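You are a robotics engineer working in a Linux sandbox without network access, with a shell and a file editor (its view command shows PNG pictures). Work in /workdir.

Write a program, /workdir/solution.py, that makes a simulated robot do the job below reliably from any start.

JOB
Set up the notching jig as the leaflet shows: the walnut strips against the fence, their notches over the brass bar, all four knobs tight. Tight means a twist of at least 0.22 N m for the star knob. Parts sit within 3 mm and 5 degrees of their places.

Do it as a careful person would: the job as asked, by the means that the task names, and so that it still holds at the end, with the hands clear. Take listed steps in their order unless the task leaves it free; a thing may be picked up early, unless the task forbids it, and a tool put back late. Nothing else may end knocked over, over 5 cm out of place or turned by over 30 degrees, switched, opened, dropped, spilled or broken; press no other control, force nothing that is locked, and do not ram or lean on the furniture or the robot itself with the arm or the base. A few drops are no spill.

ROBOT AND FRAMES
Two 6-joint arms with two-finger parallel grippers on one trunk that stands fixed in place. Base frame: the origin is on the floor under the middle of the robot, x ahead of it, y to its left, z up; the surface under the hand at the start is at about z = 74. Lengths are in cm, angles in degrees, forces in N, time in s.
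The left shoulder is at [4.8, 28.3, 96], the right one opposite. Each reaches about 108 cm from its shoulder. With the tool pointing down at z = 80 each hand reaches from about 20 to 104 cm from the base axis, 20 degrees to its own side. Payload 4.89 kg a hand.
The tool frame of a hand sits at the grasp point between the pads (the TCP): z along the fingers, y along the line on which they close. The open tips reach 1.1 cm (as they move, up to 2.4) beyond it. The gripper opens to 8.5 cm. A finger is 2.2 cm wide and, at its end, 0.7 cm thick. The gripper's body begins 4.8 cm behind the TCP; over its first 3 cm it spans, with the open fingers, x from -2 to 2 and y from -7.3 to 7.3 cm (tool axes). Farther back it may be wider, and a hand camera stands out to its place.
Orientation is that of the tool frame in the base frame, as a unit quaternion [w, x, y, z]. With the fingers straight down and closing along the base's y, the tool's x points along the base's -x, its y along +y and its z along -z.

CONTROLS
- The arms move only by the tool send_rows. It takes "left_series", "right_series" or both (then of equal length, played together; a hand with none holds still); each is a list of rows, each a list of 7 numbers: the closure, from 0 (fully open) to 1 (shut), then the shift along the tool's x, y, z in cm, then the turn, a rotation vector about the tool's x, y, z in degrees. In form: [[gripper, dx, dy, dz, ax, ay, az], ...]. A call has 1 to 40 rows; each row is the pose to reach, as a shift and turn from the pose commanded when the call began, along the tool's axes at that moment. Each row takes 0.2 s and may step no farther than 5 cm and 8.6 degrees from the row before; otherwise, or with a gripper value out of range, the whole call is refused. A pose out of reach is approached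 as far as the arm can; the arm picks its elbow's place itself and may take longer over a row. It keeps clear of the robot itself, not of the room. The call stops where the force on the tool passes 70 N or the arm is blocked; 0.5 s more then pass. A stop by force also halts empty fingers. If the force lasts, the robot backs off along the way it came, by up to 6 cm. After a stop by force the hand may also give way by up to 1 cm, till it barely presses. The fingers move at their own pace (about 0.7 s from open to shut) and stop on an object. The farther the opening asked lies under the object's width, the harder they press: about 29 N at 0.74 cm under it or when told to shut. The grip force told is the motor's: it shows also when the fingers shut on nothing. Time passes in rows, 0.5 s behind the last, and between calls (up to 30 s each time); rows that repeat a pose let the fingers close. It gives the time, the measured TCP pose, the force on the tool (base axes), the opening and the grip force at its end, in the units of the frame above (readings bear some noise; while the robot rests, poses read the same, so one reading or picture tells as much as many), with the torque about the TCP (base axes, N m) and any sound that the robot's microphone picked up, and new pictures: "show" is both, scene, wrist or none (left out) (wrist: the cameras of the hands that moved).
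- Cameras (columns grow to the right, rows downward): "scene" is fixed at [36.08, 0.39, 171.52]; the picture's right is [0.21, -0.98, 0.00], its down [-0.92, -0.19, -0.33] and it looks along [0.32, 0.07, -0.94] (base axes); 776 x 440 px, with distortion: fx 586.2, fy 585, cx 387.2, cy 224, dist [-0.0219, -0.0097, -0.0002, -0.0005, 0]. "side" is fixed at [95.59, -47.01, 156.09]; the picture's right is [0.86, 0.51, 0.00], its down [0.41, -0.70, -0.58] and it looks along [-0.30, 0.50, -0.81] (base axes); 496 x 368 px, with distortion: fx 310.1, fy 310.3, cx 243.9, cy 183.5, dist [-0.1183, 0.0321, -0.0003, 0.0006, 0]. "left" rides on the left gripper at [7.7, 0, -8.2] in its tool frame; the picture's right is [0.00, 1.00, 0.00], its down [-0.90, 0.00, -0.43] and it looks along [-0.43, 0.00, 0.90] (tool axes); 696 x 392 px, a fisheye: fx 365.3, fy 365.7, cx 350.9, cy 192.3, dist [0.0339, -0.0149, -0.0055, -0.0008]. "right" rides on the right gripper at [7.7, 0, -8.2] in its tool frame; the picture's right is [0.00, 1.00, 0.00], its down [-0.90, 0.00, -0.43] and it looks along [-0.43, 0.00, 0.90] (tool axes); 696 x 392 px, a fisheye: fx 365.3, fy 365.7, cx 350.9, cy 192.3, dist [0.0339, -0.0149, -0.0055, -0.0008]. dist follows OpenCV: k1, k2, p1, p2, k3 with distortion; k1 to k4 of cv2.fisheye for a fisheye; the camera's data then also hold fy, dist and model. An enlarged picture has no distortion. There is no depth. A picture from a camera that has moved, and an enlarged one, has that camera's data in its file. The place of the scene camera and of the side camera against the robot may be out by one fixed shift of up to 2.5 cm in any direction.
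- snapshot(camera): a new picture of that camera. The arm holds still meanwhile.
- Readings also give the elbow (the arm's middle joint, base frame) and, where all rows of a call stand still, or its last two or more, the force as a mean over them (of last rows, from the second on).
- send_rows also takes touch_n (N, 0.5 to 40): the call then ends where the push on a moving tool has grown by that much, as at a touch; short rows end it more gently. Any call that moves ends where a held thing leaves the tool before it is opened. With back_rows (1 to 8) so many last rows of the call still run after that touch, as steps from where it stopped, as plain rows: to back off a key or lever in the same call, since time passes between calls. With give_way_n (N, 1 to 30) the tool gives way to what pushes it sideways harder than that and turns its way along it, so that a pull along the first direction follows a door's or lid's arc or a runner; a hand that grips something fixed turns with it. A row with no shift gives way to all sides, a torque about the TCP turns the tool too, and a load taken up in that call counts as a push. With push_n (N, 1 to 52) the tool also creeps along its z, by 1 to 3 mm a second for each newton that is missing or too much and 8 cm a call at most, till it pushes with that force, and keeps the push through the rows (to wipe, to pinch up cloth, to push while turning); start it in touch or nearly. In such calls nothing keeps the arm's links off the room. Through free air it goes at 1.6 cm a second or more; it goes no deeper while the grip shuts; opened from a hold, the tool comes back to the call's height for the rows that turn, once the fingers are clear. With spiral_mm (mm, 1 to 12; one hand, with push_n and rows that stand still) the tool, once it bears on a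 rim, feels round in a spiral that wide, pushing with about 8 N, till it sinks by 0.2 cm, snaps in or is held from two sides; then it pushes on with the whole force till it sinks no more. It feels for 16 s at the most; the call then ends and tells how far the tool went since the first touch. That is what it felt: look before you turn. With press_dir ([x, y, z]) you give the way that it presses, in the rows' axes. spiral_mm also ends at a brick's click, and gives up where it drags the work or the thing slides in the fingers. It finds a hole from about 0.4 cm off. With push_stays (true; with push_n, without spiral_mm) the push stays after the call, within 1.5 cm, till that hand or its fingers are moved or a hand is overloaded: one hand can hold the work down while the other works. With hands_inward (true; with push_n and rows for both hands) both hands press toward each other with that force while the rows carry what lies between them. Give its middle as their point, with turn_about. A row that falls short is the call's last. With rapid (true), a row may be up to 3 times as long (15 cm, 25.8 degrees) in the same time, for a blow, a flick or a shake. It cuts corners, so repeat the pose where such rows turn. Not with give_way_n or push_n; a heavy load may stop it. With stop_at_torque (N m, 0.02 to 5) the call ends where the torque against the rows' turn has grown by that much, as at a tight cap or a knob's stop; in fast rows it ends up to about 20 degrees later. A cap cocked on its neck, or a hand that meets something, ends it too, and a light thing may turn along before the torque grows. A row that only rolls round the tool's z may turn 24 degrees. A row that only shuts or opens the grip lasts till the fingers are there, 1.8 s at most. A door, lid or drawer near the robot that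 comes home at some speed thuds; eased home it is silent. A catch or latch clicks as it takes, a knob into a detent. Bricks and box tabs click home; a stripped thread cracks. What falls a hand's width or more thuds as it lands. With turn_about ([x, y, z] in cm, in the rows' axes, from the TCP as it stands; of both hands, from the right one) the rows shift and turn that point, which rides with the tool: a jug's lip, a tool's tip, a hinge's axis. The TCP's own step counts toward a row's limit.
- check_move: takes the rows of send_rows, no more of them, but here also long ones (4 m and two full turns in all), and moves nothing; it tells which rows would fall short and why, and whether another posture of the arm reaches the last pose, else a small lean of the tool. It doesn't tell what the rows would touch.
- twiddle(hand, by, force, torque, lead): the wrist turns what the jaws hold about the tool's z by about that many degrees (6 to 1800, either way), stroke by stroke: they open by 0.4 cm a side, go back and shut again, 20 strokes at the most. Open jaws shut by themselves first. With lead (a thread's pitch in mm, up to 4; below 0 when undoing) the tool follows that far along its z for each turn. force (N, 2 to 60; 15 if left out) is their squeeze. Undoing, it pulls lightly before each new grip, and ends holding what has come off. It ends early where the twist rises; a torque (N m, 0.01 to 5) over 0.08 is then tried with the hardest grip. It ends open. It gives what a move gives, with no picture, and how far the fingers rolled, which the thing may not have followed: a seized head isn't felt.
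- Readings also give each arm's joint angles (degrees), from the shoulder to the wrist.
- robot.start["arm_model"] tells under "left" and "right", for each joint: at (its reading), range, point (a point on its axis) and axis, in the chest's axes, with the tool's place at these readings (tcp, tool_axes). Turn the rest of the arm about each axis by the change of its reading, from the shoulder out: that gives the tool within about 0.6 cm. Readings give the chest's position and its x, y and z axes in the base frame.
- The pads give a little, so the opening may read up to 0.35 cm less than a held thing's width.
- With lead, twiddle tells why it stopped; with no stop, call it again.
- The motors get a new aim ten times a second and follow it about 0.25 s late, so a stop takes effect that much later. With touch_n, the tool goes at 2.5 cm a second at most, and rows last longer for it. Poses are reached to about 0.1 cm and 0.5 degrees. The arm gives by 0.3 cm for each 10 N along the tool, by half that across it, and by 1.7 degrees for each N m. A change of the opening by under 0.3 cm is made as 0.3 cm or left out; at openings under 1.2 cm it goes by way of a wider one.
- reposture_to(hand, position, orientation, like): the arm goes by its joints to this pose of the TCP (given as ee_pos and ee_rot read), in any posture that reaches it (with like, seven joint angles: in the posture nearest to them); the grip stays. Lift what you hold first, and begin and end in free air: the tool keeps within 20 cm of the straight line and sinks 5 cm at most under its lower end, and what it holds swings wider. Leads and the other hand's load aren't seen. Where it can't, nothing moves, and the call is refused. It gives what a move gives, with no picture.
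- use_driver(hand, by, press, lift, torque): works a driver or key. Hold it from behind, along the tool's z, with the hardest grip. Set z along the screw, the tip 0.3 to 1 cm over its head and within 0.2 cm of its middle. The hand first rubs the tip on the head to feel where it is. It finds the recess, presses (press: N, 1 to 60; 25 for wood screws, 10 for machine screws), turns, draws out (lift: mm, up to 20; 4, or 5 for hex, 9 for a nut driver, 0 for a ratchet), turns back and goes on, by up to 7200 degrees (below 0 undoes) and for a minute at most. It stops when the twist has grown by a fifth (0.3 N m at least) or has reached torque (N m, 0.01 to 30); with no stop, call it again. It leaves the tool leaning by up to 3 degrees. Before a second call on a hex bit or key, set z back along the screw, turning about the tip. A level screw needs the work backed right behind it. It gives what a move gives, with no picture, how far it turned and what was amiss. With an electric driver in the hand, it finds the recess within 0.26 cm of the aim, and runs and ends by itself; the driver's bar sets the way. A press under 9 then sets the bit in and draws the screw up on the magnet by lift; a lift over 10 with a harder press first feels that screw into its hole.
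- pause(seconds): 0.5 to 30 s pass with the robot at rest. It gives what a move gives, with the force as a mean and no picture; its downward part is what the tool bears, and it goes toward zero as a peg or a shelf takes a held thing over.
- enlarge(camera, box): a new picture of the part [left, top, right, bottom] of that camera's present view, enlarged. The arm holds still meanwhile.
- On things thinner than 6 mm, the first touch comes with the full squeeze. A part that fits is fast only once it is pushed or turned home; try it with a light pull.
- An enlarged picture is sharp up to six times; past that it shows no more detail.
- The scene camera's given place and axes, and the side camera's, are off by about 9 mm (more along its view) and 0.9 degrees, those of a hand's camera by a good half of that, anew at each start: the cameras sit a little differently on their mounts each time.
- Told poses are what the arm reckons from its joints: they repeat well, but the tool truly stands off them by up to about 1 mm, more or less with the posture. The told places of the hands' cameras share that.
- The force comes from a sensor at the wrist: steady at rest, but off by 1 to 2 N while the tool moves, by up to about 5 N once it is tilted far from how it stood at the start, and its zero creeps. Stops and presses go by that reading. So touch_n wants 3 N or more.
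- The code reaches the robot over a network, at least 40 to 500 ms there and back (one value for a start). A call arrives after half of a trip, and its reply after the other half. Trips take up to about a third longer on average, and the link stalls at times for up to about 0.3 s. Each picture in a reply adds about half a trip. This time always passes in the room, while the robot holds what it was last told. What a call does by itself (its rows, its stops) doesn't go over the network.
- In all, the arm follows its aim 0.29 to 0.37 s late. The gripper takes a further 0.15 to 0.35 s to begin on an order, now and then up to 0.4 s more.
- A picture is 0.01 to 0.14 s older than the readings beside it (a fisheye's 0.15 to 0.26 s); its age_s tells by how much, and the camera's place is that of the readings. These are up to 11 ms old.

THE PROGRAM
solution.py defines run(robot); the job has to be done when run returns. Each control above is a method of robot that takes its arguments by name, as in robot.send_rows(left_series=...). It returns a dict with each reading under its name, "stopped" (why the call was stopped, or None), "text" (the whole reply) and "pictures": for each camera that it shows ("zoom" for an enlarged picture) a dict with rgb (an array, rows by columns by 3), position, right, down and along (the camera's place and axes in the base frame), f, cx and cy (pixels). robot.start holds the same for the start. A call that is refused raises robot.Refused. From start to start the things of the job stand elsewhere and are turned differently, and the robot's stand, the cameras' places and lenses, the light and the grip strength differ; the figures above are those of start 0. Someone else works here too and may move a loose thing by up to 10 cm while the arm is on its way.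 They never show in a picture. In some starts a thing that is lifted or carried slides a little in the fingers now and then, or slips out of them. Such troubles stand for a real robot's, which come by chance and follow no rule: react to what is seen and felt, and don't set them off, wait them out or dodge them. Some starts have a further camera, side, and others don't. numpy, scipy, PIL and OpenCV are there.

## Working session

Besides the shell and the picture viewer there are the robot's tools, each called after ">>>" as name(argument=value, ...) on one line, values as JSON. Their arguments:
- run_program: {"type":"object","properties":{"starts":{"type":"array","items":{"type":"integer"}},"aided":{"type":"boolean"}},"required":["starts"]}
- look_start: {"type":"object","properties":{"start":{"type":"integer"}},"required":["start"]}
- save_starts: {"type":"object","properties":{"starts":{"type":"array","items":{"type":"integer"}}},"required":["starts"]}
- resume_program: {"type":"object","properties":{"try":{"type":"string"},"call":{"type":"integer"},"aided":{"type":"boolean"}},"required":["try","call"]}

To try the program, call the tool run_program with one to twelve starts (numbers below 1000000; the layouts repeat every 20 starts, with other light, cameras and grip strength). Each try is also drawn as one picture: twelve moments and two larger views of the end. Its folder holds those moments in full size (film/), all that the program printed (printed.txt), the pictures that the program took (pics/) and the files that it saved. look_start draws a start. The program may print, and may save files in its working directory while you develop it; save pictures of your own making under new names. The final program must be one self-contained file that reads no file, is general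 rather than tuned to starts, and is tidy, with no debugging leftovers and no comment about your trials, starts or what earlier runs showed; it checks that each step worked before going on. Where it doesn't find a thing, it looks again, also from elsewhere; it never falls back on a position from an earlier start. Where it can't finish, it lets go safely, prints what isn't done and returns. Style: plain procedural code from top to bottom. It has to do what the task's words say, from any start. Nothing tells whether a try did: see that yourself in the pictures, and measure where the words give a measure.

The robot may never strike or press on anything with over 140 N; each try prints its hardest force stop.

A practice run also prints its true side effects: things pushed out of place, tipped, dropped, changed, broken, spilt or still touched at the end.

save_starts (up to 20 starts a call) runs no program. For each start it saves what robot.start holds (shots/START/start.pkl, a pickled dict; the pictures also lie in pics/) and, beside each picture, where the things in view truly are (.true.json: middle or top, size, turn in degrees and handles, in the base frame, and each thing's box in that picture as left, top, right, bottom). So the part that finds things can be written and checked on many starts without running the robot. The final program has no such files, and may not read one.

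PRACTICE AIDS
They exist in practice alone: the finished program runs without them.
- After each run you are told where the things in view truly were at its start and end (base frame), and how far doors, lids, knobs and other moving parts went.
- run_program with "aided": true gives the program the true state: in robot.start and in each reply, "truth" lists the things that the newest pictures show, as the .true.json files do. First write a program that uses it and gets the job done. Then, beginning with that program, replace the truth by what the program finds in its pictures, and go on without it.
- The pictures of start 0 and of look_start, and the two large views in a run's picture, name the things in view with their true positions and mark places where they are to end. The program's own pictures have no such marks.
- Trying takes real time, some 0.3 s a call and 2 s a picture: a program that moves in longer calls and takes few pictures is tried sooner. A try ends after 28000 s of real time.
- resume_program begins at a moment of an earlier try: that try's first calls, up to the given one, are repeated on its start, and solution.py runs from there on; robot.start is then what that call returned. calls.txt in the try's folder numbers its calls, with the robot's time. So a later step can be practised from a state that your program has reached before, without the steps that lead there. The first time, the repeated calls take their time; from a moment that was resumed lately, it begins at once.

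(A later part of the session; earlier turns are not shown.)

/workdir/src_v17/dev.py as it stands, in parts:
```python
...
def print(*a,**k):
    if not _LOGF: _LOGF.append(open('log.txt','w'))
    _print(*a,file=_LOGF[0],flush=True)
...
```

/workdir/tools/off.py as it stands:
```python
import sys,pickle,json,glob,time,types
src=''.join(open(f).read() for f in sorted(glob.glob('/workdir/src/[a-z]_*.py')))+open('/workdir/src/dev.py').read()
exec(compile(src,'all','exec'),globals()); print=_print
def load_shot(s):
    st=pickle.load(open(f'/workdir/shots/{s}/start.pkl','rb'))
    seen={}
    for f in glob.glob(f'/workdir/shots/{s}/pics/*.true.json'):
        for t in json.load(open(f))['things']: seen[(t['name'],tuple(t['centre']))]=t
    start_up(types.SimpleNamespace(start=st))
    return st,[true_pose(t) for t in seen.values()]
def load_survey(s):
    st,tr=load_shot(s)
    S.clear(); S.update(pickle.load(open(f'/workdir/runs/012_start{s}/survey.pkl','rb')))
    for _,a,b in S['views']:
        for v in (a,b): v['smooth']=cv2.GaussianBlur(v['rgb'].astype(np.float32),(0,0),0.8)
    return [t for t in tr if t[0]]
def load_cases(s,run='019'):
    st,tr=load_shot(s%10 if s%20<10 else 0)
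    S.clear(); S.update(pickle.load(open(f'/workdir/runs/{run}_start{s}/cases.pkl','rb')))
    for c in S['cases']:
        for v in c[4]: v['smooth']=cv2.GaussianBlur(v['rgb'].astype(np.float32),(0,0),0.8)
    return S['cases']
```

```bash
cd /workdir; awk '/STEP 7/,0' runs/020_start4/log.txt | grep -v "TRUE" | cut -c1-170 | head -24; echo; awk '/STEP 8/,/STEP 10/' runs/020_start7/log.txt | grep -v "TRUE [^h]" | cut -c1-190 | head -70
```

```text
STEP 7 strip 4 after call 245 clock 543.5
seen strip [(0.5, [65.0, 29.0]), (0.34, [38.0, 16.0]), (0.28, [73.0, 41.0])]
  #246 547.2 send l  p[65.05 29.25 98.22] y-0.2 l10.1 F[ 0.  -0.4  0. ] T[0.05, -0.01, -0.01] g8.47/0.0 
  #248 550.3 send l  p[60.39 25.42 81.33] y-0.2 l0.1 F[-1.3 -0.2  0.6] T[0.02, -0.18, 0.0] g1.83/0.1 
look #249 strip [64.41 25.47 75.9 ] y-0.06 t[-0.29  0.1 ] q=0.86  [0.72 1.  ] ERR[-0.09 -3.73 -0.8 ] -0
  #250 552.1 send l  p[60.42 25.55 79.01] y-0.2 l0.1 F[-0.1 -1.5  0.4] T[0.2, 0.0, 0.01] g1.83/0.1 
  #251 554.0 send l {'touch_n': 4} p[60.44 25.49 77.62] y0.2 l0.6 F[ 0.1 -1.   0.4] T[0.12, 0.0, 0.0] g1.83/0.0 stopped in row 5 (left hand): TOUCH'
  #252 555.0 send l  p[60.43 25.48 77.74] y0.2 l0.6 F[-0.1 -0.6 -0.1] T[0.08, -0.01, 0.01] g1.83/0.0 
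  #253 556.8 send l  p[60.43 25.49 77.75] y0.2 l0.6 F[-0.2 -0.2  0. ] T[0.03, -0.01, 0.0] g0.0/24.6 
Trouble: the fingers missed the strip.
  #256 559.1 send l  p[60.43 25.48 77.75] y0.2 l0.6 F[-0.3 -0.5  0.1] T[0.07, -0.03, 0.01] g1.19/0.1 
  #257 560.9 send l  p[60.45 25.5  85.88] y0.2 l0.6 F[-0.5 -0.7 -0.2] T[0.1, -0.06, 0.0] g1.19/0.1 
seen strip [(1.0, [64.0, 25.0]), (0.5, [65.0, 29.0]), (0.34, [38.0, 16.0]), (0.28, [73.0, 41.0])]
  #258 562.8 send l  p[64.75 25.38 97.95] y-0.1 l10.2 F[-0.8  0.1  0.1] T[-0.03, -0.12, 0.01] g8.53/0.0 
  #260 565.9 send l  p[60.45 21.94 81.38] y-0.1 l0.1 F[-0.2 -0.4 -0.2] T[0.05, -0.02, 0.0] g1.88/0.1 
look #261 strip [64.37 21.98 76.67] y-0.14 t[-0.19 -0.04] q=0.82  [0.76 0.93] ERR[-0.13 -7.22 -0.03] -0
  #262 567.8 send l  p[60.44 22.05 79.67] y-0.1 l0.2 F[-0.3 -0.3 -0.3] T[0.04, -0.03, 0.01] g1.88/0.1 
  #263 569.6 send l {'touch_n': 4} p[60.34 21.92 77.98] y-0.1 l0.2 F[-0.5 -0.4  0.5] T[0.05, -0.08, 0.02] g1.88/0.0 
  #264 571.2 send l  p[60.34 21.92 77.98] y-0.1 l0.1 F[-0.7 -0.5  0.5] T[0.06, -0.12, 0.01] g0.0/27.5 
Trouble: the fingers missed the strip.
  #267 573.4 send l  p[60.34 21.92 77.98] y-0.1 l0.1 F[-0.5 -0.8  0.5] T[0.11, -0.08, 0.01] g1.19/0.0 
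  #268 575.0 send l  p[60.29 21.96 85.94] y-0.1 l0.2 F[-0.3 -0.6 -0.2] T[0.08, -0.03, 0.0] g1.19/0.0 
seen strip [(1.0, [64.0, 22.0]), (0.5, [64.0, 25.0]), (0.5, [65.0, 29.0]), (0.34, [38.0, 16.0]), (0.28, [73.0, 41.0])]
  #269 577.2 send l  p[64.68 22.   98.79] y-0.1 l9.8 F[-0.5 -1.4  0. ] T[0.2, -0.07, -0.03] g8.53/0.0 

STEP 8 a hold-down arm after call 269 clock 544.4
seen arm [(0.74, [53.0, -24.0]), (0.62, [46.0, -35.0]), (0.44, [47.0, 24.0])]
  #270 548.2 send l  p[ 49.96  46.05 103.78] y0.1 l0.5 F[ 0.  -0.4 -0.7] T[0.08, 0.01, 0.02] g8.53/0.2 
  #271 550.4 send r  p[ 52.9  -24.33  98.96] y-0.1 l10.0 F[-0.2 -1.  -1.2] T[0.11, 0.01, -0.04] g8.49/0.0 
  #273 552.9 send r  p[ 53.97 -24.71  81.68] y-23.6 l14.0 F[ 0.8 -0.6 -0.8] T[0.08, 0.14, -0.01] g3.63/0.0 
look #274 arm [ 52.72 -24.17  76.36] y-23.68 t[ 0.02 14.24] q=1.00  [1. 1.] ERR[ 0.01 -0.01 -0.11] 0
  #275 554.5 send r  p[ 53.33 -24.44  79.26] y-23.7 l14.4 F[ 0.4 -0.7 -1.3] T[0.11, 0.11, 0.0] g3.63/0.0 
  #276 556.1 send r {'touch_n': 4} p[ 53.04 -24.37  77.59] y-23.7 l14.4 F[-0.1 -0.5 -1. ] T[0.08, 0.02, -0.03] g3.63/0.1 
  #277 557.6 send r  p[ 53.06 -24.37  77.6 ] y-23.7 l14.4 F[-0.2 -0.5 -0.9] T[0.07, 0.01, -0.03] g2.39/23.7 
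  #278 558.6 send r  p[ 53.09 -24.34  77.9 ] y-23.7 l14.4 F[-2.  -0.9 -2.1] T[0.14, 0.15, -0.05] g2.39/23.8 
  #279 560.3 send r {'touch_n': 6} p[ 53.22 -24.49  79.01] y-23.7 l14.6 F[-3.1 -2.   0.4] T[0.09, 0.14, -0.11] g2.39/24.1 stopped in row 4 (right hand): TOUCH'
  #280 561.9 send r {'touch_n': 15} p[ 53.09 -24.32  77.75] y-24.0 l14.0 F[-5.6 -1.2  3.2] T[0.02, 0.18, -0.05] g2.39/23.8 
Trouble: the arm does not come free.
   TRUE hold-down ar [46.0, -35.3, 74.8] -2.0 14
   TRUE hold-down ar [52.8, -24.2, 74.9] -114.0 11
  #283 564.0 send r  p[ 53.09 -24.31  77.75] y-23.9 l14.1 F[-0.1 -0.7 -1.2] T[0.11, 0.02, 0.0] g3.6/0.0 
  #284 565.7 send r  p[ 53.12 -24.27  85.94] y-23.5 l14.1 F[ 0.5 -1.  -1.7] T[0.15, 0.16, -0.05] g3.6/0.1 
seen arm [(1.0, [53.0, -24.0]), (0.62, [46.0, -35.0]), (0.44, [47.0, 24.0])]
  #285 567.8 send r  p[ 53.02 -24.21  98.46] y-0.2 l10.0 F[-0.5 -0.5 -1.6] T[0.07, -0.01, -0.02] g8.53/0.1 
  #287 570.2 send r  p[ 53.93 -24.67  81.71] y-24.7 l14.1 F[ 0.1 -1.  -1.1] T[0.15, 0.04, -0.03] g3.63/0.1 
look #288 arm [ 52.76 -24.16  76.37] y-24.78 t[ 0.01 14.21] q=1.00  [1. 1.] ERR[ 0.05 -0.   -0.11] 0
  #289 571.7 send r  p[ 53.41 -24.46  79.27] y-24.6 l13.9 F[ 0.  -0.7 -1. ] T[0.1, 0.05, -0.03] g3.63/0.1 
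  #290 573.4 send r {'touch_n': 4} p[ 53.07 -24.31  77.57] y-24.7 l14.6 F[ 0.6 -1.  -1.4] T[0.16, 0.13, -0.01] g3.63/0.1 
  #291 575.0 send r  p[ 53.07 -24.31  77.53] y-24.7 l14.6 F[ 0.6 -1.1 -1. ] T[0.15, 0.13, -0.01] g2.39/23.7 
  #292 576.1 send r  p[ 53.1  -24.36  77.9 ] y-24.9 l14.8 F[-2.5 -1.4 -2.2] T[0.11, 0.14, -0.09] g2.39/23.9 
  #293 577.4 send r {'touch_n': 6} p[ 53.08 -24.38  78.17] y-24.9 l14.7 F[-2.8 -0.8 -0.6] T[0.13, 0.14, -0.04] g2.39/24.1 stopped in row 3 (right hand): TOUCH'
  #294 578.4 send r {'touch_n': 15} p[ 53.09 -24.34  77.73] y-24.9 l14.7 F[-4.4 -1.1  0.1] T[0.07, 0.1, -0.07] g2.39/24.2 
Trouble: the arm does not come free.
   TRUE hold-down ar [46.0, -35.3, 74.8] -2.0 14
   TRUE hold-down ar [52.8, -24.2, 74.9] -115.0 14
  #297 580.5 send r  p[ 53.09 -24.34  77.72] y-24.8 l14.7 F[ 0.2 -0.7 -1.3] T[0.11, 0.09, -0.01] g3.6/0.1 
  #298 582.2 send r  p[ 53.22 -24.3   86.01] y-24.8 l14.7 F[ 0.1 -0.9 -1.7] T[0.15, 0.07, -0.04] g3.6/0.1 
seen arm [(1.0, [53.0, -24.0]), (0.62, [46.0, -35.0]), (0.44, [47.0, 24.0])]
  #299 584.3 send r  p[ 53.04 -24.12  98.49] y-0.1 l10.1 F[-1.  -0.3 -1.9] T[0.01, -0.05, -0.01] g8.49/0.1 
  #301 586.7 send r  p[ 53.88 -24.69  81.63] y-25.6 l13.9 F[ 0.1 -0.9 -0.9] T[0.13, 0.06, -0.02] g3.6/0.1 
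look #302 arm [ 52.74 -24.18  76.38] y-25.30 t[-0.02 14.2 ] q=0.96  [1. 1.] ERR[ 0.03  0.08 -0.09] -0
  #303 588.2 send r  p[ 53.38 -24.44  79.28] y-24.9 l14.4 F[ 0.2 -0.4 -1.1] T[0.07, 0.08, 0.0] g3.6/0.0 
  #304 589.9 send r {'touch_n': 4} p[ 52.99 -24.33  77.63] y-25.4 l14.3 F[ 0.5 -0.7 -1.1] T[0.12, 0.13, -0.01] g3.6/0.0 
  #305 591.4 send r  p[ 53.   -24.32  77.63] y-25.4 l14.3 F[ 0.7 -0.8 -0.6] T[0.17, 0.13, -0.03] g2.39/23.7 
  #306 592.4 send r  p[ 53.03 -24.39  77.9 ] y-25.5 l14.5 F[-2.6 -1.2 -2.1] T[0.15, 0.15, -0.07] g2.39/24.4 
  #307 593.9 send r {'touch_n': 6} p[ 53.3  -24.59  79.59] y-25.5 l14.7 F[-3.9 -0.4 -1.8] T[0.15, 0.25, -0.04] g2.39/23.4 
  #308 598.6 send r  p[63.54  5.01 83.82] y-0.2 l0.8 F[-0.6  0.3 -1.1] T[-0.06, -0.07, 0.01] g2.39/24.0 
hover #309 board [65.48 -2.25 76.06] y-0.20 t[ 0.02 -0.  ] q=1.00 d=[-0.02 -0.03 -0.  ] y0.00 t[-0. -0.]  ERR[-0.02  0.05  0.06] -0
held #310 arm [63.55  5.08 82.62] y-0.16 t[ 0.24 -2.25] q=0.95 d=[-0.03  0.06  0.09] y0.01 t[ 0.13 -1.47]  ERR[0.02 0.08 0.02] -0
  #311 599.7 send r  p[63.59  4.84 83.56] y-0.2 l1.6 F[-0.7 -0.1 -1.1] T[0.0, -0.09, 0.01] g2.39/23.5 
  #312 602.3 send r {'touch_n': 4} p[63.52  4.88 81.28] y-0.2 l1.6 F[-0.9  0.3 -0.1] T[-0.02, -0.14, 0.0] g2.39/23.0 stopped in row 10 (right hand): TOUCH'
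lowered #312  [-0.02 -0.01  0.83] y0.03 t[0.11 0.04] q=0.00   
  #313 605.4 send r {'push_n': 8, 'spiral_mm': 2} p[63.52  4.99 80.46] y-0.2 l1.1 F[-0.2  0.2  0.2] T[-0.03, -0.09, 0.01] g2.39/23.7 the right tool went since the first touch: [-0.01, 0.11, 
lowered #313  [-0.01  0.1   0.01] y0.03 t[ 0.11 -0.53] q=0.00   
  #314 606.9 send r  p[63.52  4.99 80.46] y-0.2 l1.1 F[-0.4  0.2 -1.1] T[-0.03, -0.04, 0.02] g3.6/0.0 
  #315 608.1 send r  p[63.5   4.97 86.04] y-0.2 l0.9 F[-0.6  0.  -1.1] T[0.02, -0.07, -0.01] g3.6/0.1 
  #316 609.6 send r  p[63.5   4.97 86.02] y-0.2 l1.1 F[-0.5  0.  -1.1] T[0.0, -0.05, -0.01] g8.53/0.1 
  #317 611.6 send r  p[64.37 -2.26 97.61] y-0.2 l0.2 F[-0.5  0.5 -1.4] T[-0.09, -0.05, -0.01] g8.53/0.0 
board #318 board [65.5  -2.25 76.05] y-0.25 t[ 0.02 -0.  ] q=1.00 d=[ 0.02 -0.01 -0.  ] y-0.05 t[ 0. -0.]  ERR[-0.    0.05  0.05] -0
check #318 arm [63.47  5.01 79.25] y-0.20 t[0.02 0.  ] q=0.87 d=[-0.06  0.06 -0.01] y0.05 t[0. 0.] 0.97 ERR[-0.03  0.01  0.05] -0
STEP 9 a hold-down arm after call 318 clock 611.6
seen arm [(0.62, [46.0, -35.0]), (0.44, [47.0, 24.0])]
  #319 615.3 send r  p[ 46.38 -35.55  98.89] y0.4 l9.6 F[-0.1  0.2 -1.3] T[-0.05, 0.06, -0.01] g8.53/0.0 
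  #321 619.4 send r  p[ 45.92 -34.1   81.7 ] y88.0 l13.8 F[-1.1  0.3 -0.7] T[-0.09, -0.12, 0.05] g3.63/0.1 
look #322 arm [ 45.97 -35.34  76.39] y87.99 t[-0.11 14.29] q=0.83  [0.98 1.  ] ERR[-0.03  0.06 -0.08] -0
  #323 620.9 send r  p[ 46.01 -34.63  79.37] y87.9 l14.3 F[-1.7  0.7 -1. ] T[-0.16, -0.19, 0.09] g3.63/0.0 
  #324 622.5 send r {'touch_n': 4} p[ 45.9 -35.   77.6] y88.0 l14.2 F[-1.6  0.7 -1. ] T[-0.16, -0.19, 0.06] g3.63/0.0 
  #325 624.2 send r  p[ 45.9  -34.99  77.6 ] y88.0 l14.7 F[-1.7  1.1 -0.8] T[-0.22, -0.17, 0.07] g2.39/24.3 
  #326 625.3 send r  p[ 45.91 -34.87  77.89] y88.0 l14.6 F[-1.3  1.  -1.5] T[-0.2, -0.14, 0.04] g2.39/23.7 
  #327 626.7 send r {'touch_n': 6} p[ 45.95 -34.52  79.58] y88.0 l14.6 F[-1.3  0.8 -1.5] T[-0.15, -0.13, 0.06] g2.39/23.6 
  #328 631.4 send r  p[63.58 -9.48 83.6 ] y-0.5 l0.7 F[-0.4  0.6 -0.9] T[-0.1, -0.03, 0.02] g2.39/23.4 
hover #329 board [65.48 -2.28 76.05] y-0.25 t[ 0.02 -0.  ] q=1.00 d=[-0.02 -0.02 -0.  ] y0.00 t[-0. -0.]  ERR[-0.02  0.02  0.05] -0
held #330 arm [63.58 -9.48 82.37] y-0.37 t[0.17 0.58] q=0.98 d=[0.05 0.   0.03] y0.00 t[-0.04  0.41]  ERR[ 0.08  0.02 -0.03] -0
  #331 632.5 send r  p[63.51 -9.51 83.63] y-0.5 l0.3 F[-1.   0.1 -1.2] T[-0.02, -0.11, 0.02] g2.39/23.7 
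  #332 635.0 send r {'touch_n': 4} p[63.44 -9.44 81.44] y-0.3 l0.7 F[-0.4  0.5 -1.8] T[-0.05, -0.08, 0.02] g2.39/24.0 stopped in row 10 (right hand): TOUCH'
```

```bash
cd /workdir; ls runs/020_start4/ | tail -22 | tr '\n' ' '; ls runs/020_start7 | grep "^t"; cat tools/mont.py
```

```text
film film.png log.txt pics printed.txt solution.py state0.pkl state1.pkl state2.pkl state3.pkl state4.pkl state5.pkl state6.pkl state7.pkl t253_left.jpg t254_scene.jpg t264_left.jpg t265_scene.jpg t275_left.jpg t276_scene.jpg t286_left.jpg t287_scene.jpg t280_right.jpg
t281_scene.jpg
t294_right.jpg
t295_scene.jpg
import sys
from PIL import Image, ImageDraw
out=sys.argv[1]; cols=int(sys.argv[2]); scale=float(sys.argv[3]); fs=sys.argv[4:]
ims=[Image.open(f).convert('RGB') for f in fs]
ims=[i.resize((int(i.width*scale),int(i.height*scale)),Image.LANCZOS) for i in ims]
w=max(i.width for i in ims); h=max(i.height for i in ims)
rows=(len(ims)+cols-1)//cols
M=Image.new('RGB',(w*cols,h*rows))
for k,i in enumerate(ims):
    M.paste(i,((k%cols)*w,(k//cols)*h))
    ImageDraw.Draw(M).text(((k%cols)*w+3,(k//cols)*h+3),'/'.join(fs[k].split('/')[-3:]),fill=(255,255,0))
M.save(out)
```

```bash
cd /workdir; ls runs/020_start4/pics | tail -30 | tr '\n' ' '; ls runs/020_start4 | wc -l; cd runs/020_start4; python3 /workdir/tools/mont.py /tmp/m.png 2 1.0 $(ls pics/*.png | grep -E "24[0-9]_|25[0-9]_" | head -4) ; ls pics/*.png | grep -E "24[0-9]_|25[0-9]_"
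```

```text
293_zoom.json 293_zoom.png 298_left.json 298_left.png 299_scene.json 299_scene.png 303_left.json 303_left.png 305_zoom.json 305_zoom.png 309_left.json 309_left.png 310_scene.json 310_scene.png 314_left.json 314_left.png 316_zoom.json 316_zoom.png 320_left.json 320_left.png 321_scene.json 321_scene.png 325_left.json 325_left.png 327_zoom.json 327_zoom.png 331_left.json 331_left.png 332_scene.json 332_scene.png 66
pics/240_zoom.png
pics/242_left.png
pics/244_zoom.png
pics/252_left.png
pics/253_zoom.png
```

```bash
cd /workdir/runs/020_start4; python3 /workdir/tools/mont.py /tmp/m.png 2 1.0 pics/303_left.png pics/305_zoom.png pics/314_left.png pics/316_zoom.png; ls *.jpg | tr '\n' ' ' | tail -c 400
```

```text
03_look_strip.jpg d210_hover_board.jpg d211_held_strip.jpg d222_board_board.jpg d222_check_strip.jpg d226_look_strip.jpg d233_hover_board.jpg d234_held_strip.jpg d245_board_board.jpg d245_check_strip.jpg d249_look_strip.jpg d261_look_strip.jpg d272_look_strip.jpg d283_look_strip.jpg t253_left.jpg t254_scene.jpg t264_left.jpg t265_scene.jpg t275_left.jpg t276_scene.jpg t286_left.jpg t287_scene.jpg 
```

View /tmp/m.png

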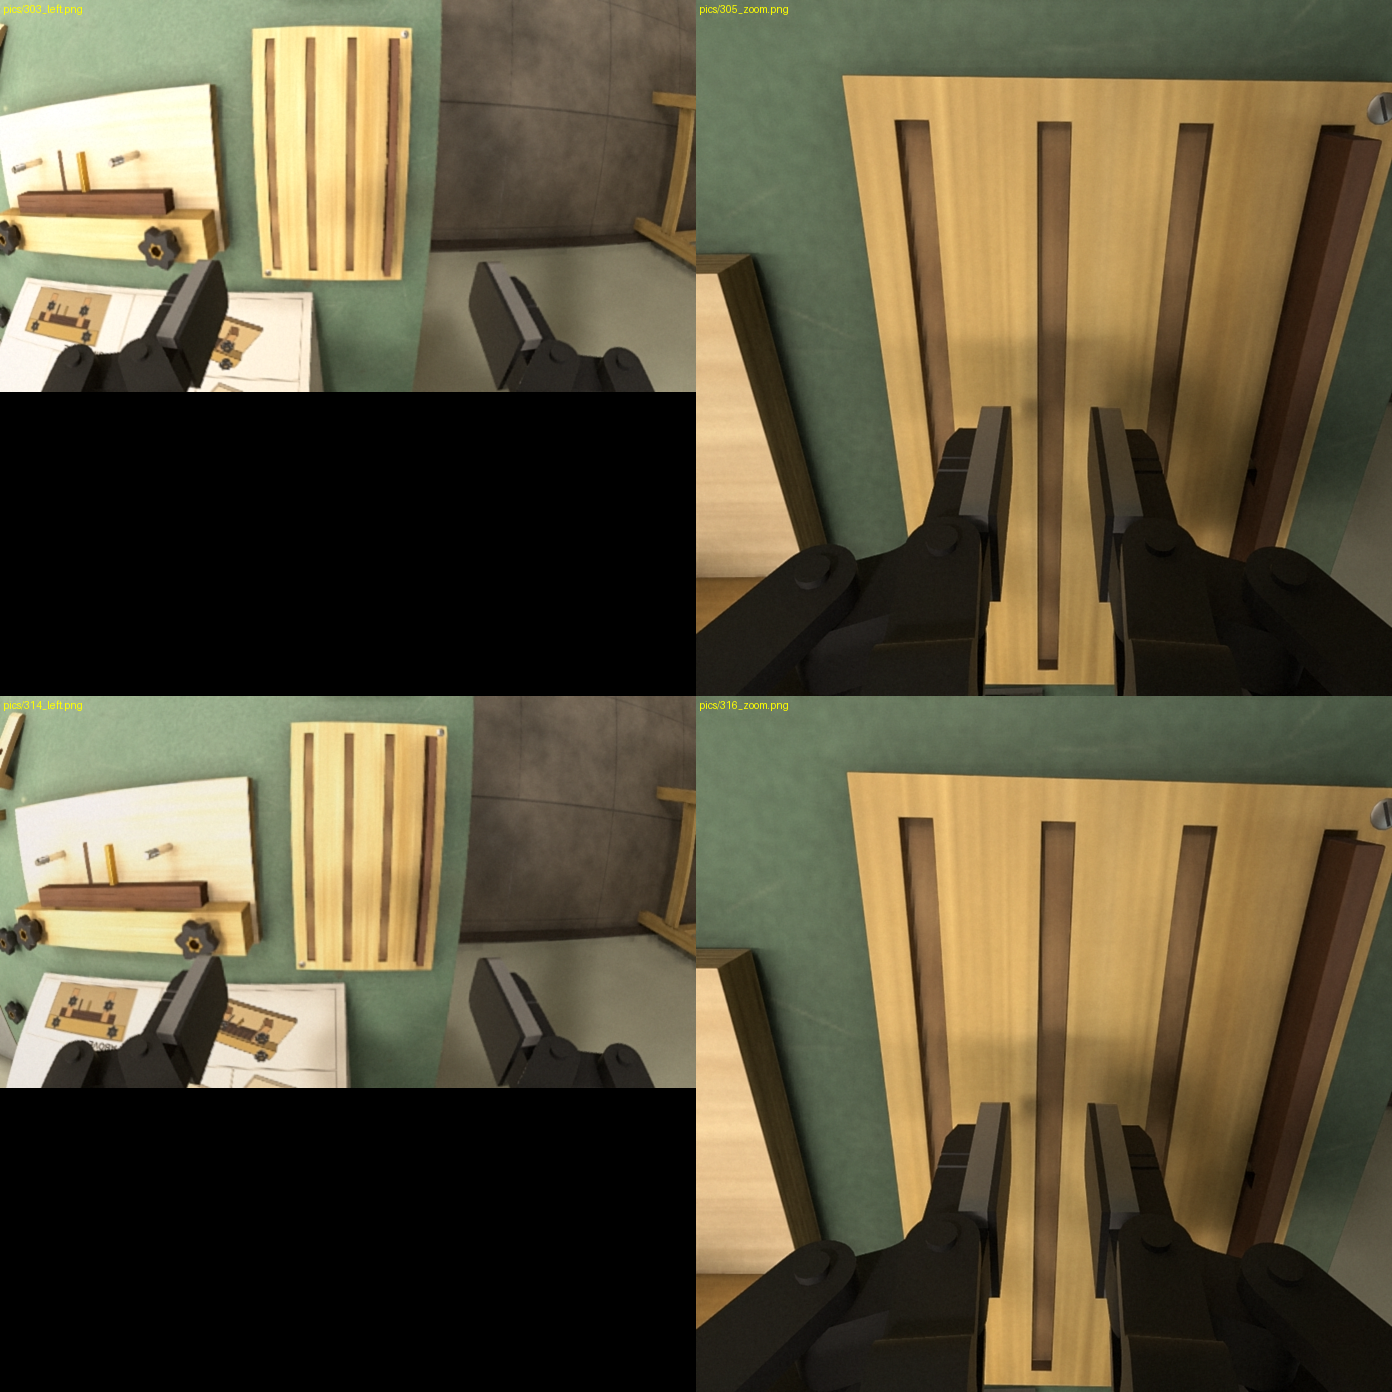

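```bash
cd /workdir; python3 tools/mont.py /tmp/m.png 2 0.9 runs/020_start7/t280_right.jpg runs/020_start7/t281_scene.jpg runs/020_start43/d163_look_bar.jpg runs/020_start43/d418_look_knob.jpg; awk '/STEP 3/,/STEP 4/' runs/020_start43/log.txt | grep -v "TRUE [^b]" | cut -c1-170 | head -22;  awk '/STEP 11/,0' runs/020_start43/log.txt | grep -v "TRUE [^s]" | cut -c1-190 | grep -v "send .  p" | head -50
```

```text
STEP 3 the brass bar after call 158 clock 381.6
seen bar [(0.39, [58.0, 13.0]), (0.28, [86.0, 10.0]), (0.26, [63.0, 18.0]), (0.25, [83.0, 20.0])]
  #159 385.5 send r  p[ 50.   -45.96 104.21] y-0.1 l0.2 F[ 0.1 -0.2  0.2] T[0.06, 0.05, 0.01] g8.51/0.1 
  #160 388.5 send l  p[57.93 13.25 98.23] y-0.1 l10.1 F[-0.1  1.   0.9] T[-0.14, -0.01, 0.01] g8.51/0.0 
  #162 393.0 send l  p[58.28 13.14 81.82] y-90.0 l0.2 F[0.2 0.4 1.7] T[-0.05, 0.04, 0.01] g1.68/0.1 
look #163 bar [58.21 13.14 76.41] y90.51 t[-0.05 -0.07] q=0.73  [0.67 1.  ] ERR[ 0.71 -0.16  0.06] 1
  #164 394.8 send l  p[58.2  13.11 79.47] y-89.4 l0.2 F[0.2 0.4 1.4] T[-0.05, 0.04, 0.01] g1.68/0.0 
  #165 396.3 send l {'touch_n': 4} p[58.19 13.22 78.75] y-89.4 l0.2 F[-0.1  0.2  1.5] T[-0.02, 0.0, 0.0] g1.68/0.1 stopped in row 4 (left hand): TOUCH'
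  #166 397.3 send l  p[58.23 13.05 81.36] y-90.0 l0.3 F[-0.3  0.6  0.5] T[-0.07, -0.03, -0.03] g1.68/0.1 
  #167 398.7 send l  p[58.18 14.57 79.52] y-89.4 l0.2 F[0.1 0.1 1.8] T[0.0, 0.02, -0.01] g1.68/0.0 
  #168 400.3 send l {'touch_n': 4} p[58.19 14.57 78.68] y-89.4 l0.2 F[0.4 0.3 0.6] T[-0.02, 0.07, 0.0] g1.68/0.0 stopped in row 4 (left hand): TOUCH'
  #169 401.3 send l  p[58.16 14.46 81.36] y-89.5 l0.5 F[-0.1  0.4  0.5] T[-0.04, -0.01, -0.01] g1.68/0.1 
  #170 402.9 send l  p[58.28 11.75 79.5 ] y-89.5 l0.4 F[0.1 0.  1.4] T[0.01, 0.02, 0.01] g1.68/0.2 
  #171 404.5 send l {'touch_n': 4} p[58.17 11.76 78.68] y-89.5 l0.2 F[0.3 0.7 0.7] T[-0.1, 0.05, -0.01] g1.68/0.1 stopped in row 4 (left hand): TOUCH'
  #172 405.5 send l  p[58.28 11.76 81.34] y-89.5 l0.2 F[-0.4  0.3  0.6] T[-0.02, -0.05, -0.01] g1.68/0.1 
Trouble: there is no room for the fingers round the bar.
   TRUE brass index  [57.5, 13.3, 75.5] 1.0 
  #175 407.6 send l  p[58.26 11.75 81.34] y-89.5 l0.2 F[-0.1  0.1  0.8] T[0.01, -0.01, -0.01] g2.88/0.0 
  #176 409.0 send l  p[58.24 11.68 86.05] y-89.4 l0.2 F[-0.1  0.4  0.6] T[-0.04, 0.0, -0.01] g2.88/0.1 
seen bar [(1.0, [58.0, 13.0]), (0.28, [86.0, 10.0]), (0.26, [63.0, 18.0]), (0.25, [83.0, 20.0])]
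  #177 413.0 send l  p[58.58 13.07 98.52] y-0.1 l10.1 F[ 0.2 -0.1  0.5] T[0.01, 0.05, -0.02] g8.51/0.2 
  #179 417.5 send l  p[57.41 13.38 81.83] y-89.5 l0.1 F[0.  0.1 1.3] T[0.0, 0.0, 0.0] g1.76/0.0 
STEP 11 a knob on a hold-down arm after call 400 clock 843.0
seen knob [(0.5, [75.0, -43.0])]
seen knob [(0.31, [75.0, -47.0])]
look #418 knob [ 76.4  -47.96  76.37] y56.25 t[0.03 0.02] q=0.34  [0.19 1.  ] ERR[ 0.6  -0.26 -0.53] 1
seen knob [(0.3, [55.0, -45.0]), (0.29, [93.0, -11.0]), (0.28, [74.0, -49.0])]
Trouble: no loose knob is to be seen.
   TRUE star knob [73.3, -5.1, 80.4] 149.0 
   TRUE star knob [75.8, -47.7, 75.7] -95.0 90
   TRUE star knob [81.0, -23.5, 80.4] -96.0 
   TRUE star knob [80.9, -1.1, 80.4] 42.0 
seen knob []
seen knob [(0.3, [75.0, -47.0])]
seen knob [(0.29, [55.0, -45.0]), (0.29, [74.0, -49.0]), (0.28, [93.0, -11.0])]
Trouble: the right hand was stopped: stopped in row 7 (right hand): the force on the tool passed its limit at 70 N (the readings are from after the stop); the commanded pose is now the measu
   TRUE star knob [73.3, -5.1, 80.4] 149.0 
   TRUE star knob [75.8, -47.7, 75.7] -95.0 90
   TRUE star knob [81.0, -23.5, 80.4] -96.0 
   TRUE star knob [80.9, -1.1, 80.4] 42.0 
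seen knob []
seen knob [(0.3, [75.0, -47.0])]
seen knob [(0.29, [55.0, -45.0]), (0.29, [74.0, -49.0]), (0.29, [93.0, -11.0])]
look #527 knob [ 98.37 -22.56  76.44] y7.50 t[-0.01 -0.03] q=0.48  [0.45 1.  ] ERR[17.37  0.94 -5.16] 13
Trouble: no loose knob is to be seen.
   TRUE star knob [73.3, -5.1, 80.4] 149.0 
   TRUE star knob [75.8, -47.7, 75.7] -95.0 90
   TRUE star knob [81.0, -23.5, 80.4] -96.0 
   TRUE star knob [80.9, -1.1, 80.4] 42.0 
seen knob []
seen knob [(0.3, [75.0, -47.0]), (0.28, [56.0, -46.0])]
seen knob [(0.29, [55.0, -45.0])]
Trouble: no loose knob is to be seen.
   TRUE star knob [73.3, -5.1, 80.4] 149.0 
   TRUE star knob [75.8, -47.7, 75.7] -95.0 90
   TRUE star knob [81.0, -23.5, 80.4] -96.0 
   TRUE star knob [80.9, -1.1, 80.4] 42.0 
ABORT at 11
```

View /tmp/m.png

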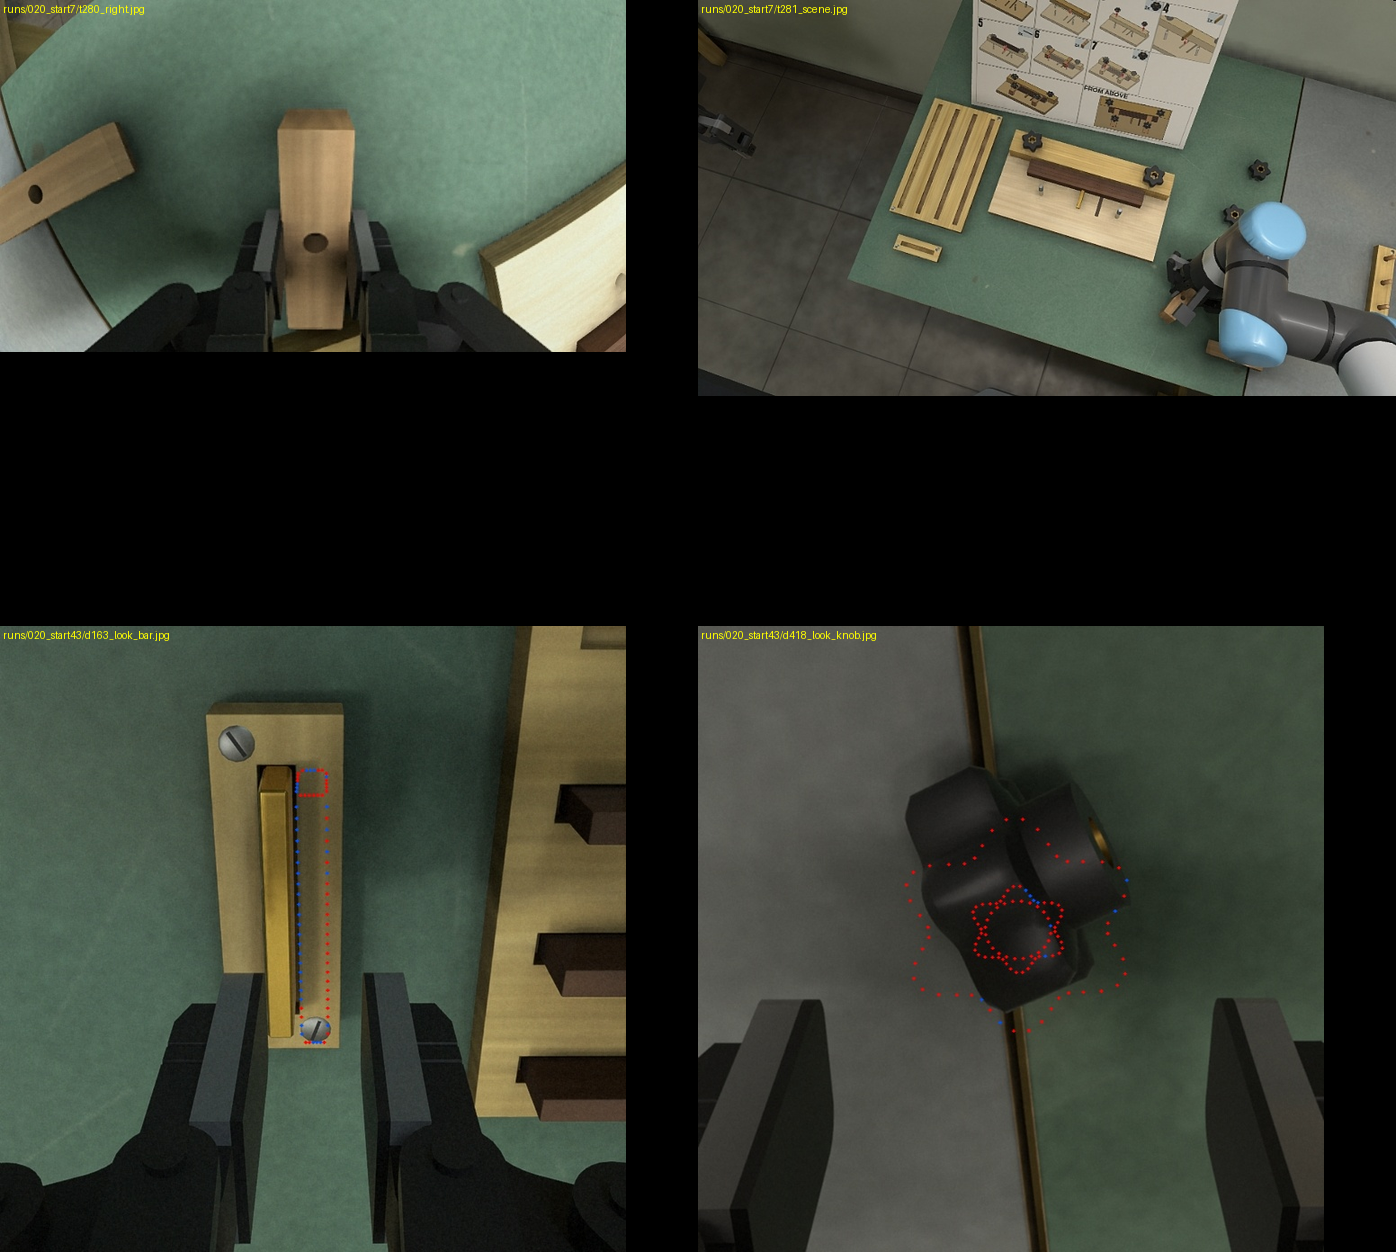

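```bash
cd /workdir; grep -B3 -E "left the tool|passed its limit" runs/020_start43/log.txt | grep -v "^Trouble" | cut -c1-230; grep -h -B2 "left the tool" runs/017_start*/log.txt | grep -v "^Trouble" | cut -c1-170; awk '/STEP 1 /,/STEP 3/' runs/020_start45/log.txt | grep -B8 -A3 Trouble | cut -c1-170;  grep -B8 -A6 Trouble runs/020_start45/log.txt | cut -c1-170 | head -20
```

```text
  #273 580.6 send l  p[70.3   8.33 78.12] y-0.1 l0.2 F[-0.4  0.4  1.4] T[-0.04, -0.06, 0.01] g0.67/37.6 
  #274 581.8 send l  p[70.33  8.32 78.43] y-0.1 l0.2 F[0.  0.3 0.4] T[-0.03, 0.02, 0.0] g0.67/38.1 
  #275 583.4 send l {'touch_n': 6} p[70.3   8.33 80.14] y-0.1 l0.2 F[0.2 0.4 0.1] T[-0.05, 0.05, -0.02] g0.67/37.3 
  #276 585.1 send l  p[70.54  7.62 85.61] y-4.1 l0.3 F[-0.2  0.5  0.6] T[-0.05, -0.01, 0.0] g0.0/30.5 stopped in row 4 (left hand): the held thing left the tool; the commanded pose is now the measured one
--
  #350 711.2 send r  p[ 75.24 -44.75  77.3 ] y-62.8 l0.2 F[0.1 0.2 0.1] T[-0.04, 0.02, 0.02] g3.44/37.3 
  #351 712.4 send r  p[ 75.27 -44.77  77.59] y-62.8 l0.2 F[ 0.2 -0.4 -0.7] T[0.06, 0.05, 0.02] g3.44/37.2 
  #352 714.0 send r {'touch_n': 6} p[ 75.26 -44.72  79.32] y-62.8 l0.2 F[-0.1  0.5 -1.1] T[-0.06, -0.01, 0.0] g3.44/37.1 
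  #353 715.5 send r  p[ 75.19 -43.4   85.7 ] y-59.9 l0.4 F[ 0.2 -0.3 -0.8] T[0.04, 0.04, 0.0] g0.08/1.8 stopped in row 4 (right hand): the held thing left the tool; the commanded pose is now the measured one
--
  #479 972.1 send r  p[ 55.78 -45.45  98.66] y-0.0 l10.1 F[ 0.7 -0.2 -0.2] T[0.05, 0.14, 0.01] g8.51/0.1 
  #481 974.6 send r  p[ 74.74 -48.65  98.6 ] y-0.1 l9.9 F[ 0.2  0.3 -0.6] T[-0.03, 0.05, 0.01] g8.51/0.1 
  #483 978.1 send r  p[ 88.83 -11.84  98.34] y0.1 l0.3 F[ 0.3  0.1 -0.2] T[0.0, 0.05, 0.01] g8.51/0.0 right hand out of reach, approached as far as the arm can: row 11 (row 11: joint 3 at its end (1 is at the shoulder); short by 1
  #485 980.4 send r  p[ 91.44 -21.8   86.43] y-4.4 l0.6 F[ 0.   0.3 -0.5] T[0.0, 0.01, 0.01] g4.72/0.1 stops so far: 1, the hardest at 70 N | stopped in row 7 (right hand): the force on the tool passed its limit at 70 N (the readi
  #251 521.4 send l  p[74.7  21.63 78.28] y-0.5 l0.1 F[ 1.2  0.2 -0.1] T[-0.03, 0.19, 0.0] g0.72/28.1 
  #252 522.9 send l {'touch_n': 6} p[74.7  21.67 80.02] y-0.5 l0.1 F[0.8 0.5 0. ] T[-0.07, 0.13, -0.02] g0.72/29.1 
  #253 524.2 send l  p[74.74 21.02 85.5 ] y-2.4 l0.1 F[ 1.   0.7 -0.4] T[-0.09, 0.16, -0.01] g0.0/23.5 stopped in row 4 (left hand): the held thing left the tool; the com
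--
  #303 733.6 send r  p[ 69.67 -38.43  78.7 ] y-178.9 l0.4 F[ 0.  -0.7  0.8] T[0.09, -0.01, -0.01] g2.42/39.0 
  #304 735.4 send r {'touch_n': 6} p[ 69.67 -38.4   80.42] y-178.9 l0.4 F[ 0.3 -0.8  0.8] T[0.1, 0.02, -0.04] g2.31/0.2 
  #305 736.3 send r  p[ 69.66 -38.39  81.05] y-178.7 l0.6 F[0.5 0.3 0.5] T[-0.06, 0.06, -0.03] g0.0/31.5 stopped in row 1 (right hand): the held thing left the tool; the 
  #117 248.6 send r {'touch_n': 4} p[ 75.65 -38.96  78.65] y-6.4 l0.6 F[0.1 0.4 1.8] T[-0.02, 0.01, 0.03] g4.72/0.2 stopped in row 5 (right hand): TOUCH'
  #118 249.5 send r  p[ 75.61 -38.96  81.23] y-6.4 l0.1 F[ 0.2  0.5 -0.1] T[-0.07, 0.04, 0.0] g4.72/0.0 
  #119 252.2 send r  p[ 75.63 -38.94  79.36] y-66.7 l0.3 F[-0.3  0.2  0.3] T[-0.01, -0.05, 0.02] g4.72/0.1 
  #120 253.7 send r {'touch_n': 4} p[ 75.7  -38.96  78.62] y-66.2 l0.6 F[0.1 0.2 0.5] T[-0.02, 0.03, 0.0] g4.72/0.1 stopped in row 5 (right hand): TOUCH'
  #121 254.6 send r  p[ 75.49 -38.95  81.24] y-66.7 l0.3 F[0.5 0.6 0.4] T[-0.07, 0.07, -0.02] g4.72/0.0 
  #122 258.9 send r  p[ 75.64 -38.93  79.33] y53.5 l0.4 F[-0.1  0.1  0.2] T[0.0, -0.02, 0.02] g4.72/0.1 
  #123 260.8 send r {'touch_n': 4} p[ 75.63 -38.93  77.38] y53.5 l0.4 F[-0.1  0.1  0.6] T[-0.03, -0.02, 0.02] g4.72/0.1 
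  #124 262.6 send r  p[ 75.63 -38.93  77.39] y53.5 l0.4 F[-0.5  0.3  0.3] T[-0.04, -0.07, 0.02] g0.0/35.1 
Trouble: the fingers missed the knob.
   TRUE notching boa [75.5, -7.3, 77.3] -90.0 
   TRUE pine fence [81.1, -7.3, 77.6] 90.0 
   TRUE brass index  [52.3, 23.6, 74.8] -6.0 
  #117 248.6 send r {'touch_n': 4} p[ 75.65 -38.96  78.65] y-6.4 l0.6 F[0.1 0.4 1.8] T[-0.02, 0.01, 0.03] g4.72/0.2 stopped in row 5 (right hand): TOUCH'
  #118 249.5 send r  p[ 75.61 -38.96  81.23] y-6.4 l0.1 F[ 0.2  0.5 -0.1] T[-0.07, 0.04, 0.0] g4.72/0.0 
  #119 252.2 send r  p[ 75.63 -38.94  79.36] y-66.7 l0.3 F[-0.3  0.2  0.3] T[-0.01, -0.05, 0.02] g4.72/0.1 
  #120 253.7 send r {'touch_n': 4} p[ 75.7  -38.96  78.62] y-66.2 l0.6 F[0.1 0.2 0.5] T[-0.02, 0.03, 0.0] g4.72/0.1 stopped in row 5 (right hand): TOUCH'
  #121 254.6 send r  p[ 75.49 -38.95  81.24] y-66.7 l0.3 F[0.5 0.6 0.4] T[-0.07, 0.07, -0.02] g4.72/0.0 
  #122 258.9 send r  p[ 75.64 -38.93  79.33] y53.5 l0.4 F[-0.1  0.1  0.2] T[0.0, -0.02, 0.02] g4.72/0.1 
  #123 260.8 send r {'touch_n': 4} p[ 75.63 -38.93  77.38] y53.5 l0.4 F[-0.1  0.1  0.6] T[-0.03, -0.02, 0.02] g4.72/0.1 
  #124 262.6 send r  p[ 75.63 -38.93  77.39] y53.5 l0.4 F[-0.5  0.3  0.3] T[-0.04, -0.07, 0.02] g0.0/35.1 
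Trouble: the fingers missed the knob.
   TRUE notching boa [75.5, -7.3, 77.3] -90.0 
   TRUE pine fence [81.1, -7.3, 77.6] 90.0 
   TRUE brass index  [52.3, 23.6, 74.8] -6.0 
   TRUE walnut strip [74.5, 24.2, 75.7] 0.0 
   TRUE walnut strip [74.5, 20.6, 75.7] 0.0 
   TRUE walnut strip [74.5, 17.0, 75.7] 0.0 
```

```bash
cd /workdir; cat > /tmp/l.py <<'E'
import json,glob,numpy as np
for s in range(10):
    th={}
    for f in glob.glob(f'shots/{s}/pics/*.true.json'):
        for t in json.load(open(f))['things']: th[(t['name'],tuple(t['centre']))]=t
    b=[t for t in th.values() if 'board' in t['name']][0]['centre']
    for t in th.values():
        if 'leaflet' in t['name']: print(s,np.round(np.array(t['centre'])-b,1),t['size'],t['yaw'],end=' ')
    print('knobs',[tuple(np.round(np.array(t['centre'])-b)[:2].astype(int).tolist()) for t in th.values() if 'knob' in t['name']])
E
python3 /tmp/l.py; cat /tmp/t6.py
```

```text
knobs [(14, -26), (2, -25), (8, -19), (16, -34)]
1 [22.7 11.2 10. ] [42.0, 19.3, 26.5] -88.0 knobs [(-2, -22), (6, -33), (10, -22), (24, -25)]
knobs [(3, -26), (1, -33), (7, -20), (17, -28)]
knobs [(-1, -23), (0, -32), (6, -21), (11, -30)]
knobs [(-1, -26), (6, -33), (10, -24), (23, -29)]
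knobs [(0, -20), (0, -32), (9, -24), (6, -30)]
knobs [(-4, -24), (-1, -32), (12, -24), (20, -33)]
7 [23.1  5.6 10. ] [42.0, 19.3, 26.5] -86.0 knobs [(0, -20), (-2, -29), (4, -28), (15, -31)]
knobs [(3, -22), (1, -30), (16, -23), (20, -33)]
knobs [(2, -21), (1, -31), (8, -22), (16, -27)]
exec(open('/workdir/tools/off.py').read())
LEAST_SCORE.update({k:0.15 for k in LEAST_SCORE})
kind=sys.argv[1]
res=[]
for s in range(10):
    tr=[p for k,p in load_survey(s) if k==kind]
    T={};F=[]
    for p,*vs in S['views']:
        for sc,c in candidates(kind,vs[0],p+(3,0,0),19):
            d=[np.linalg.norm((c[0]-q[0])[:2]) for q in tr]; j=int(np.argmin(d))
            ok=d[j]<1.5 and abs(wrap(heading(c[1])-heading(tr[j][1]),min(180,SYMMETRY[kind])))<10
            if ok: T[j]=max(T.get(j,0),sc)
            else: F.append(sc)
    res.append(f"{s}:T{sorted(int(100*t) for t in T.values())} f{[int(100*f) for f in sorted(F)[::-1][:3]]}")
print(kind,' '.join(res).replace(', ',','))
```

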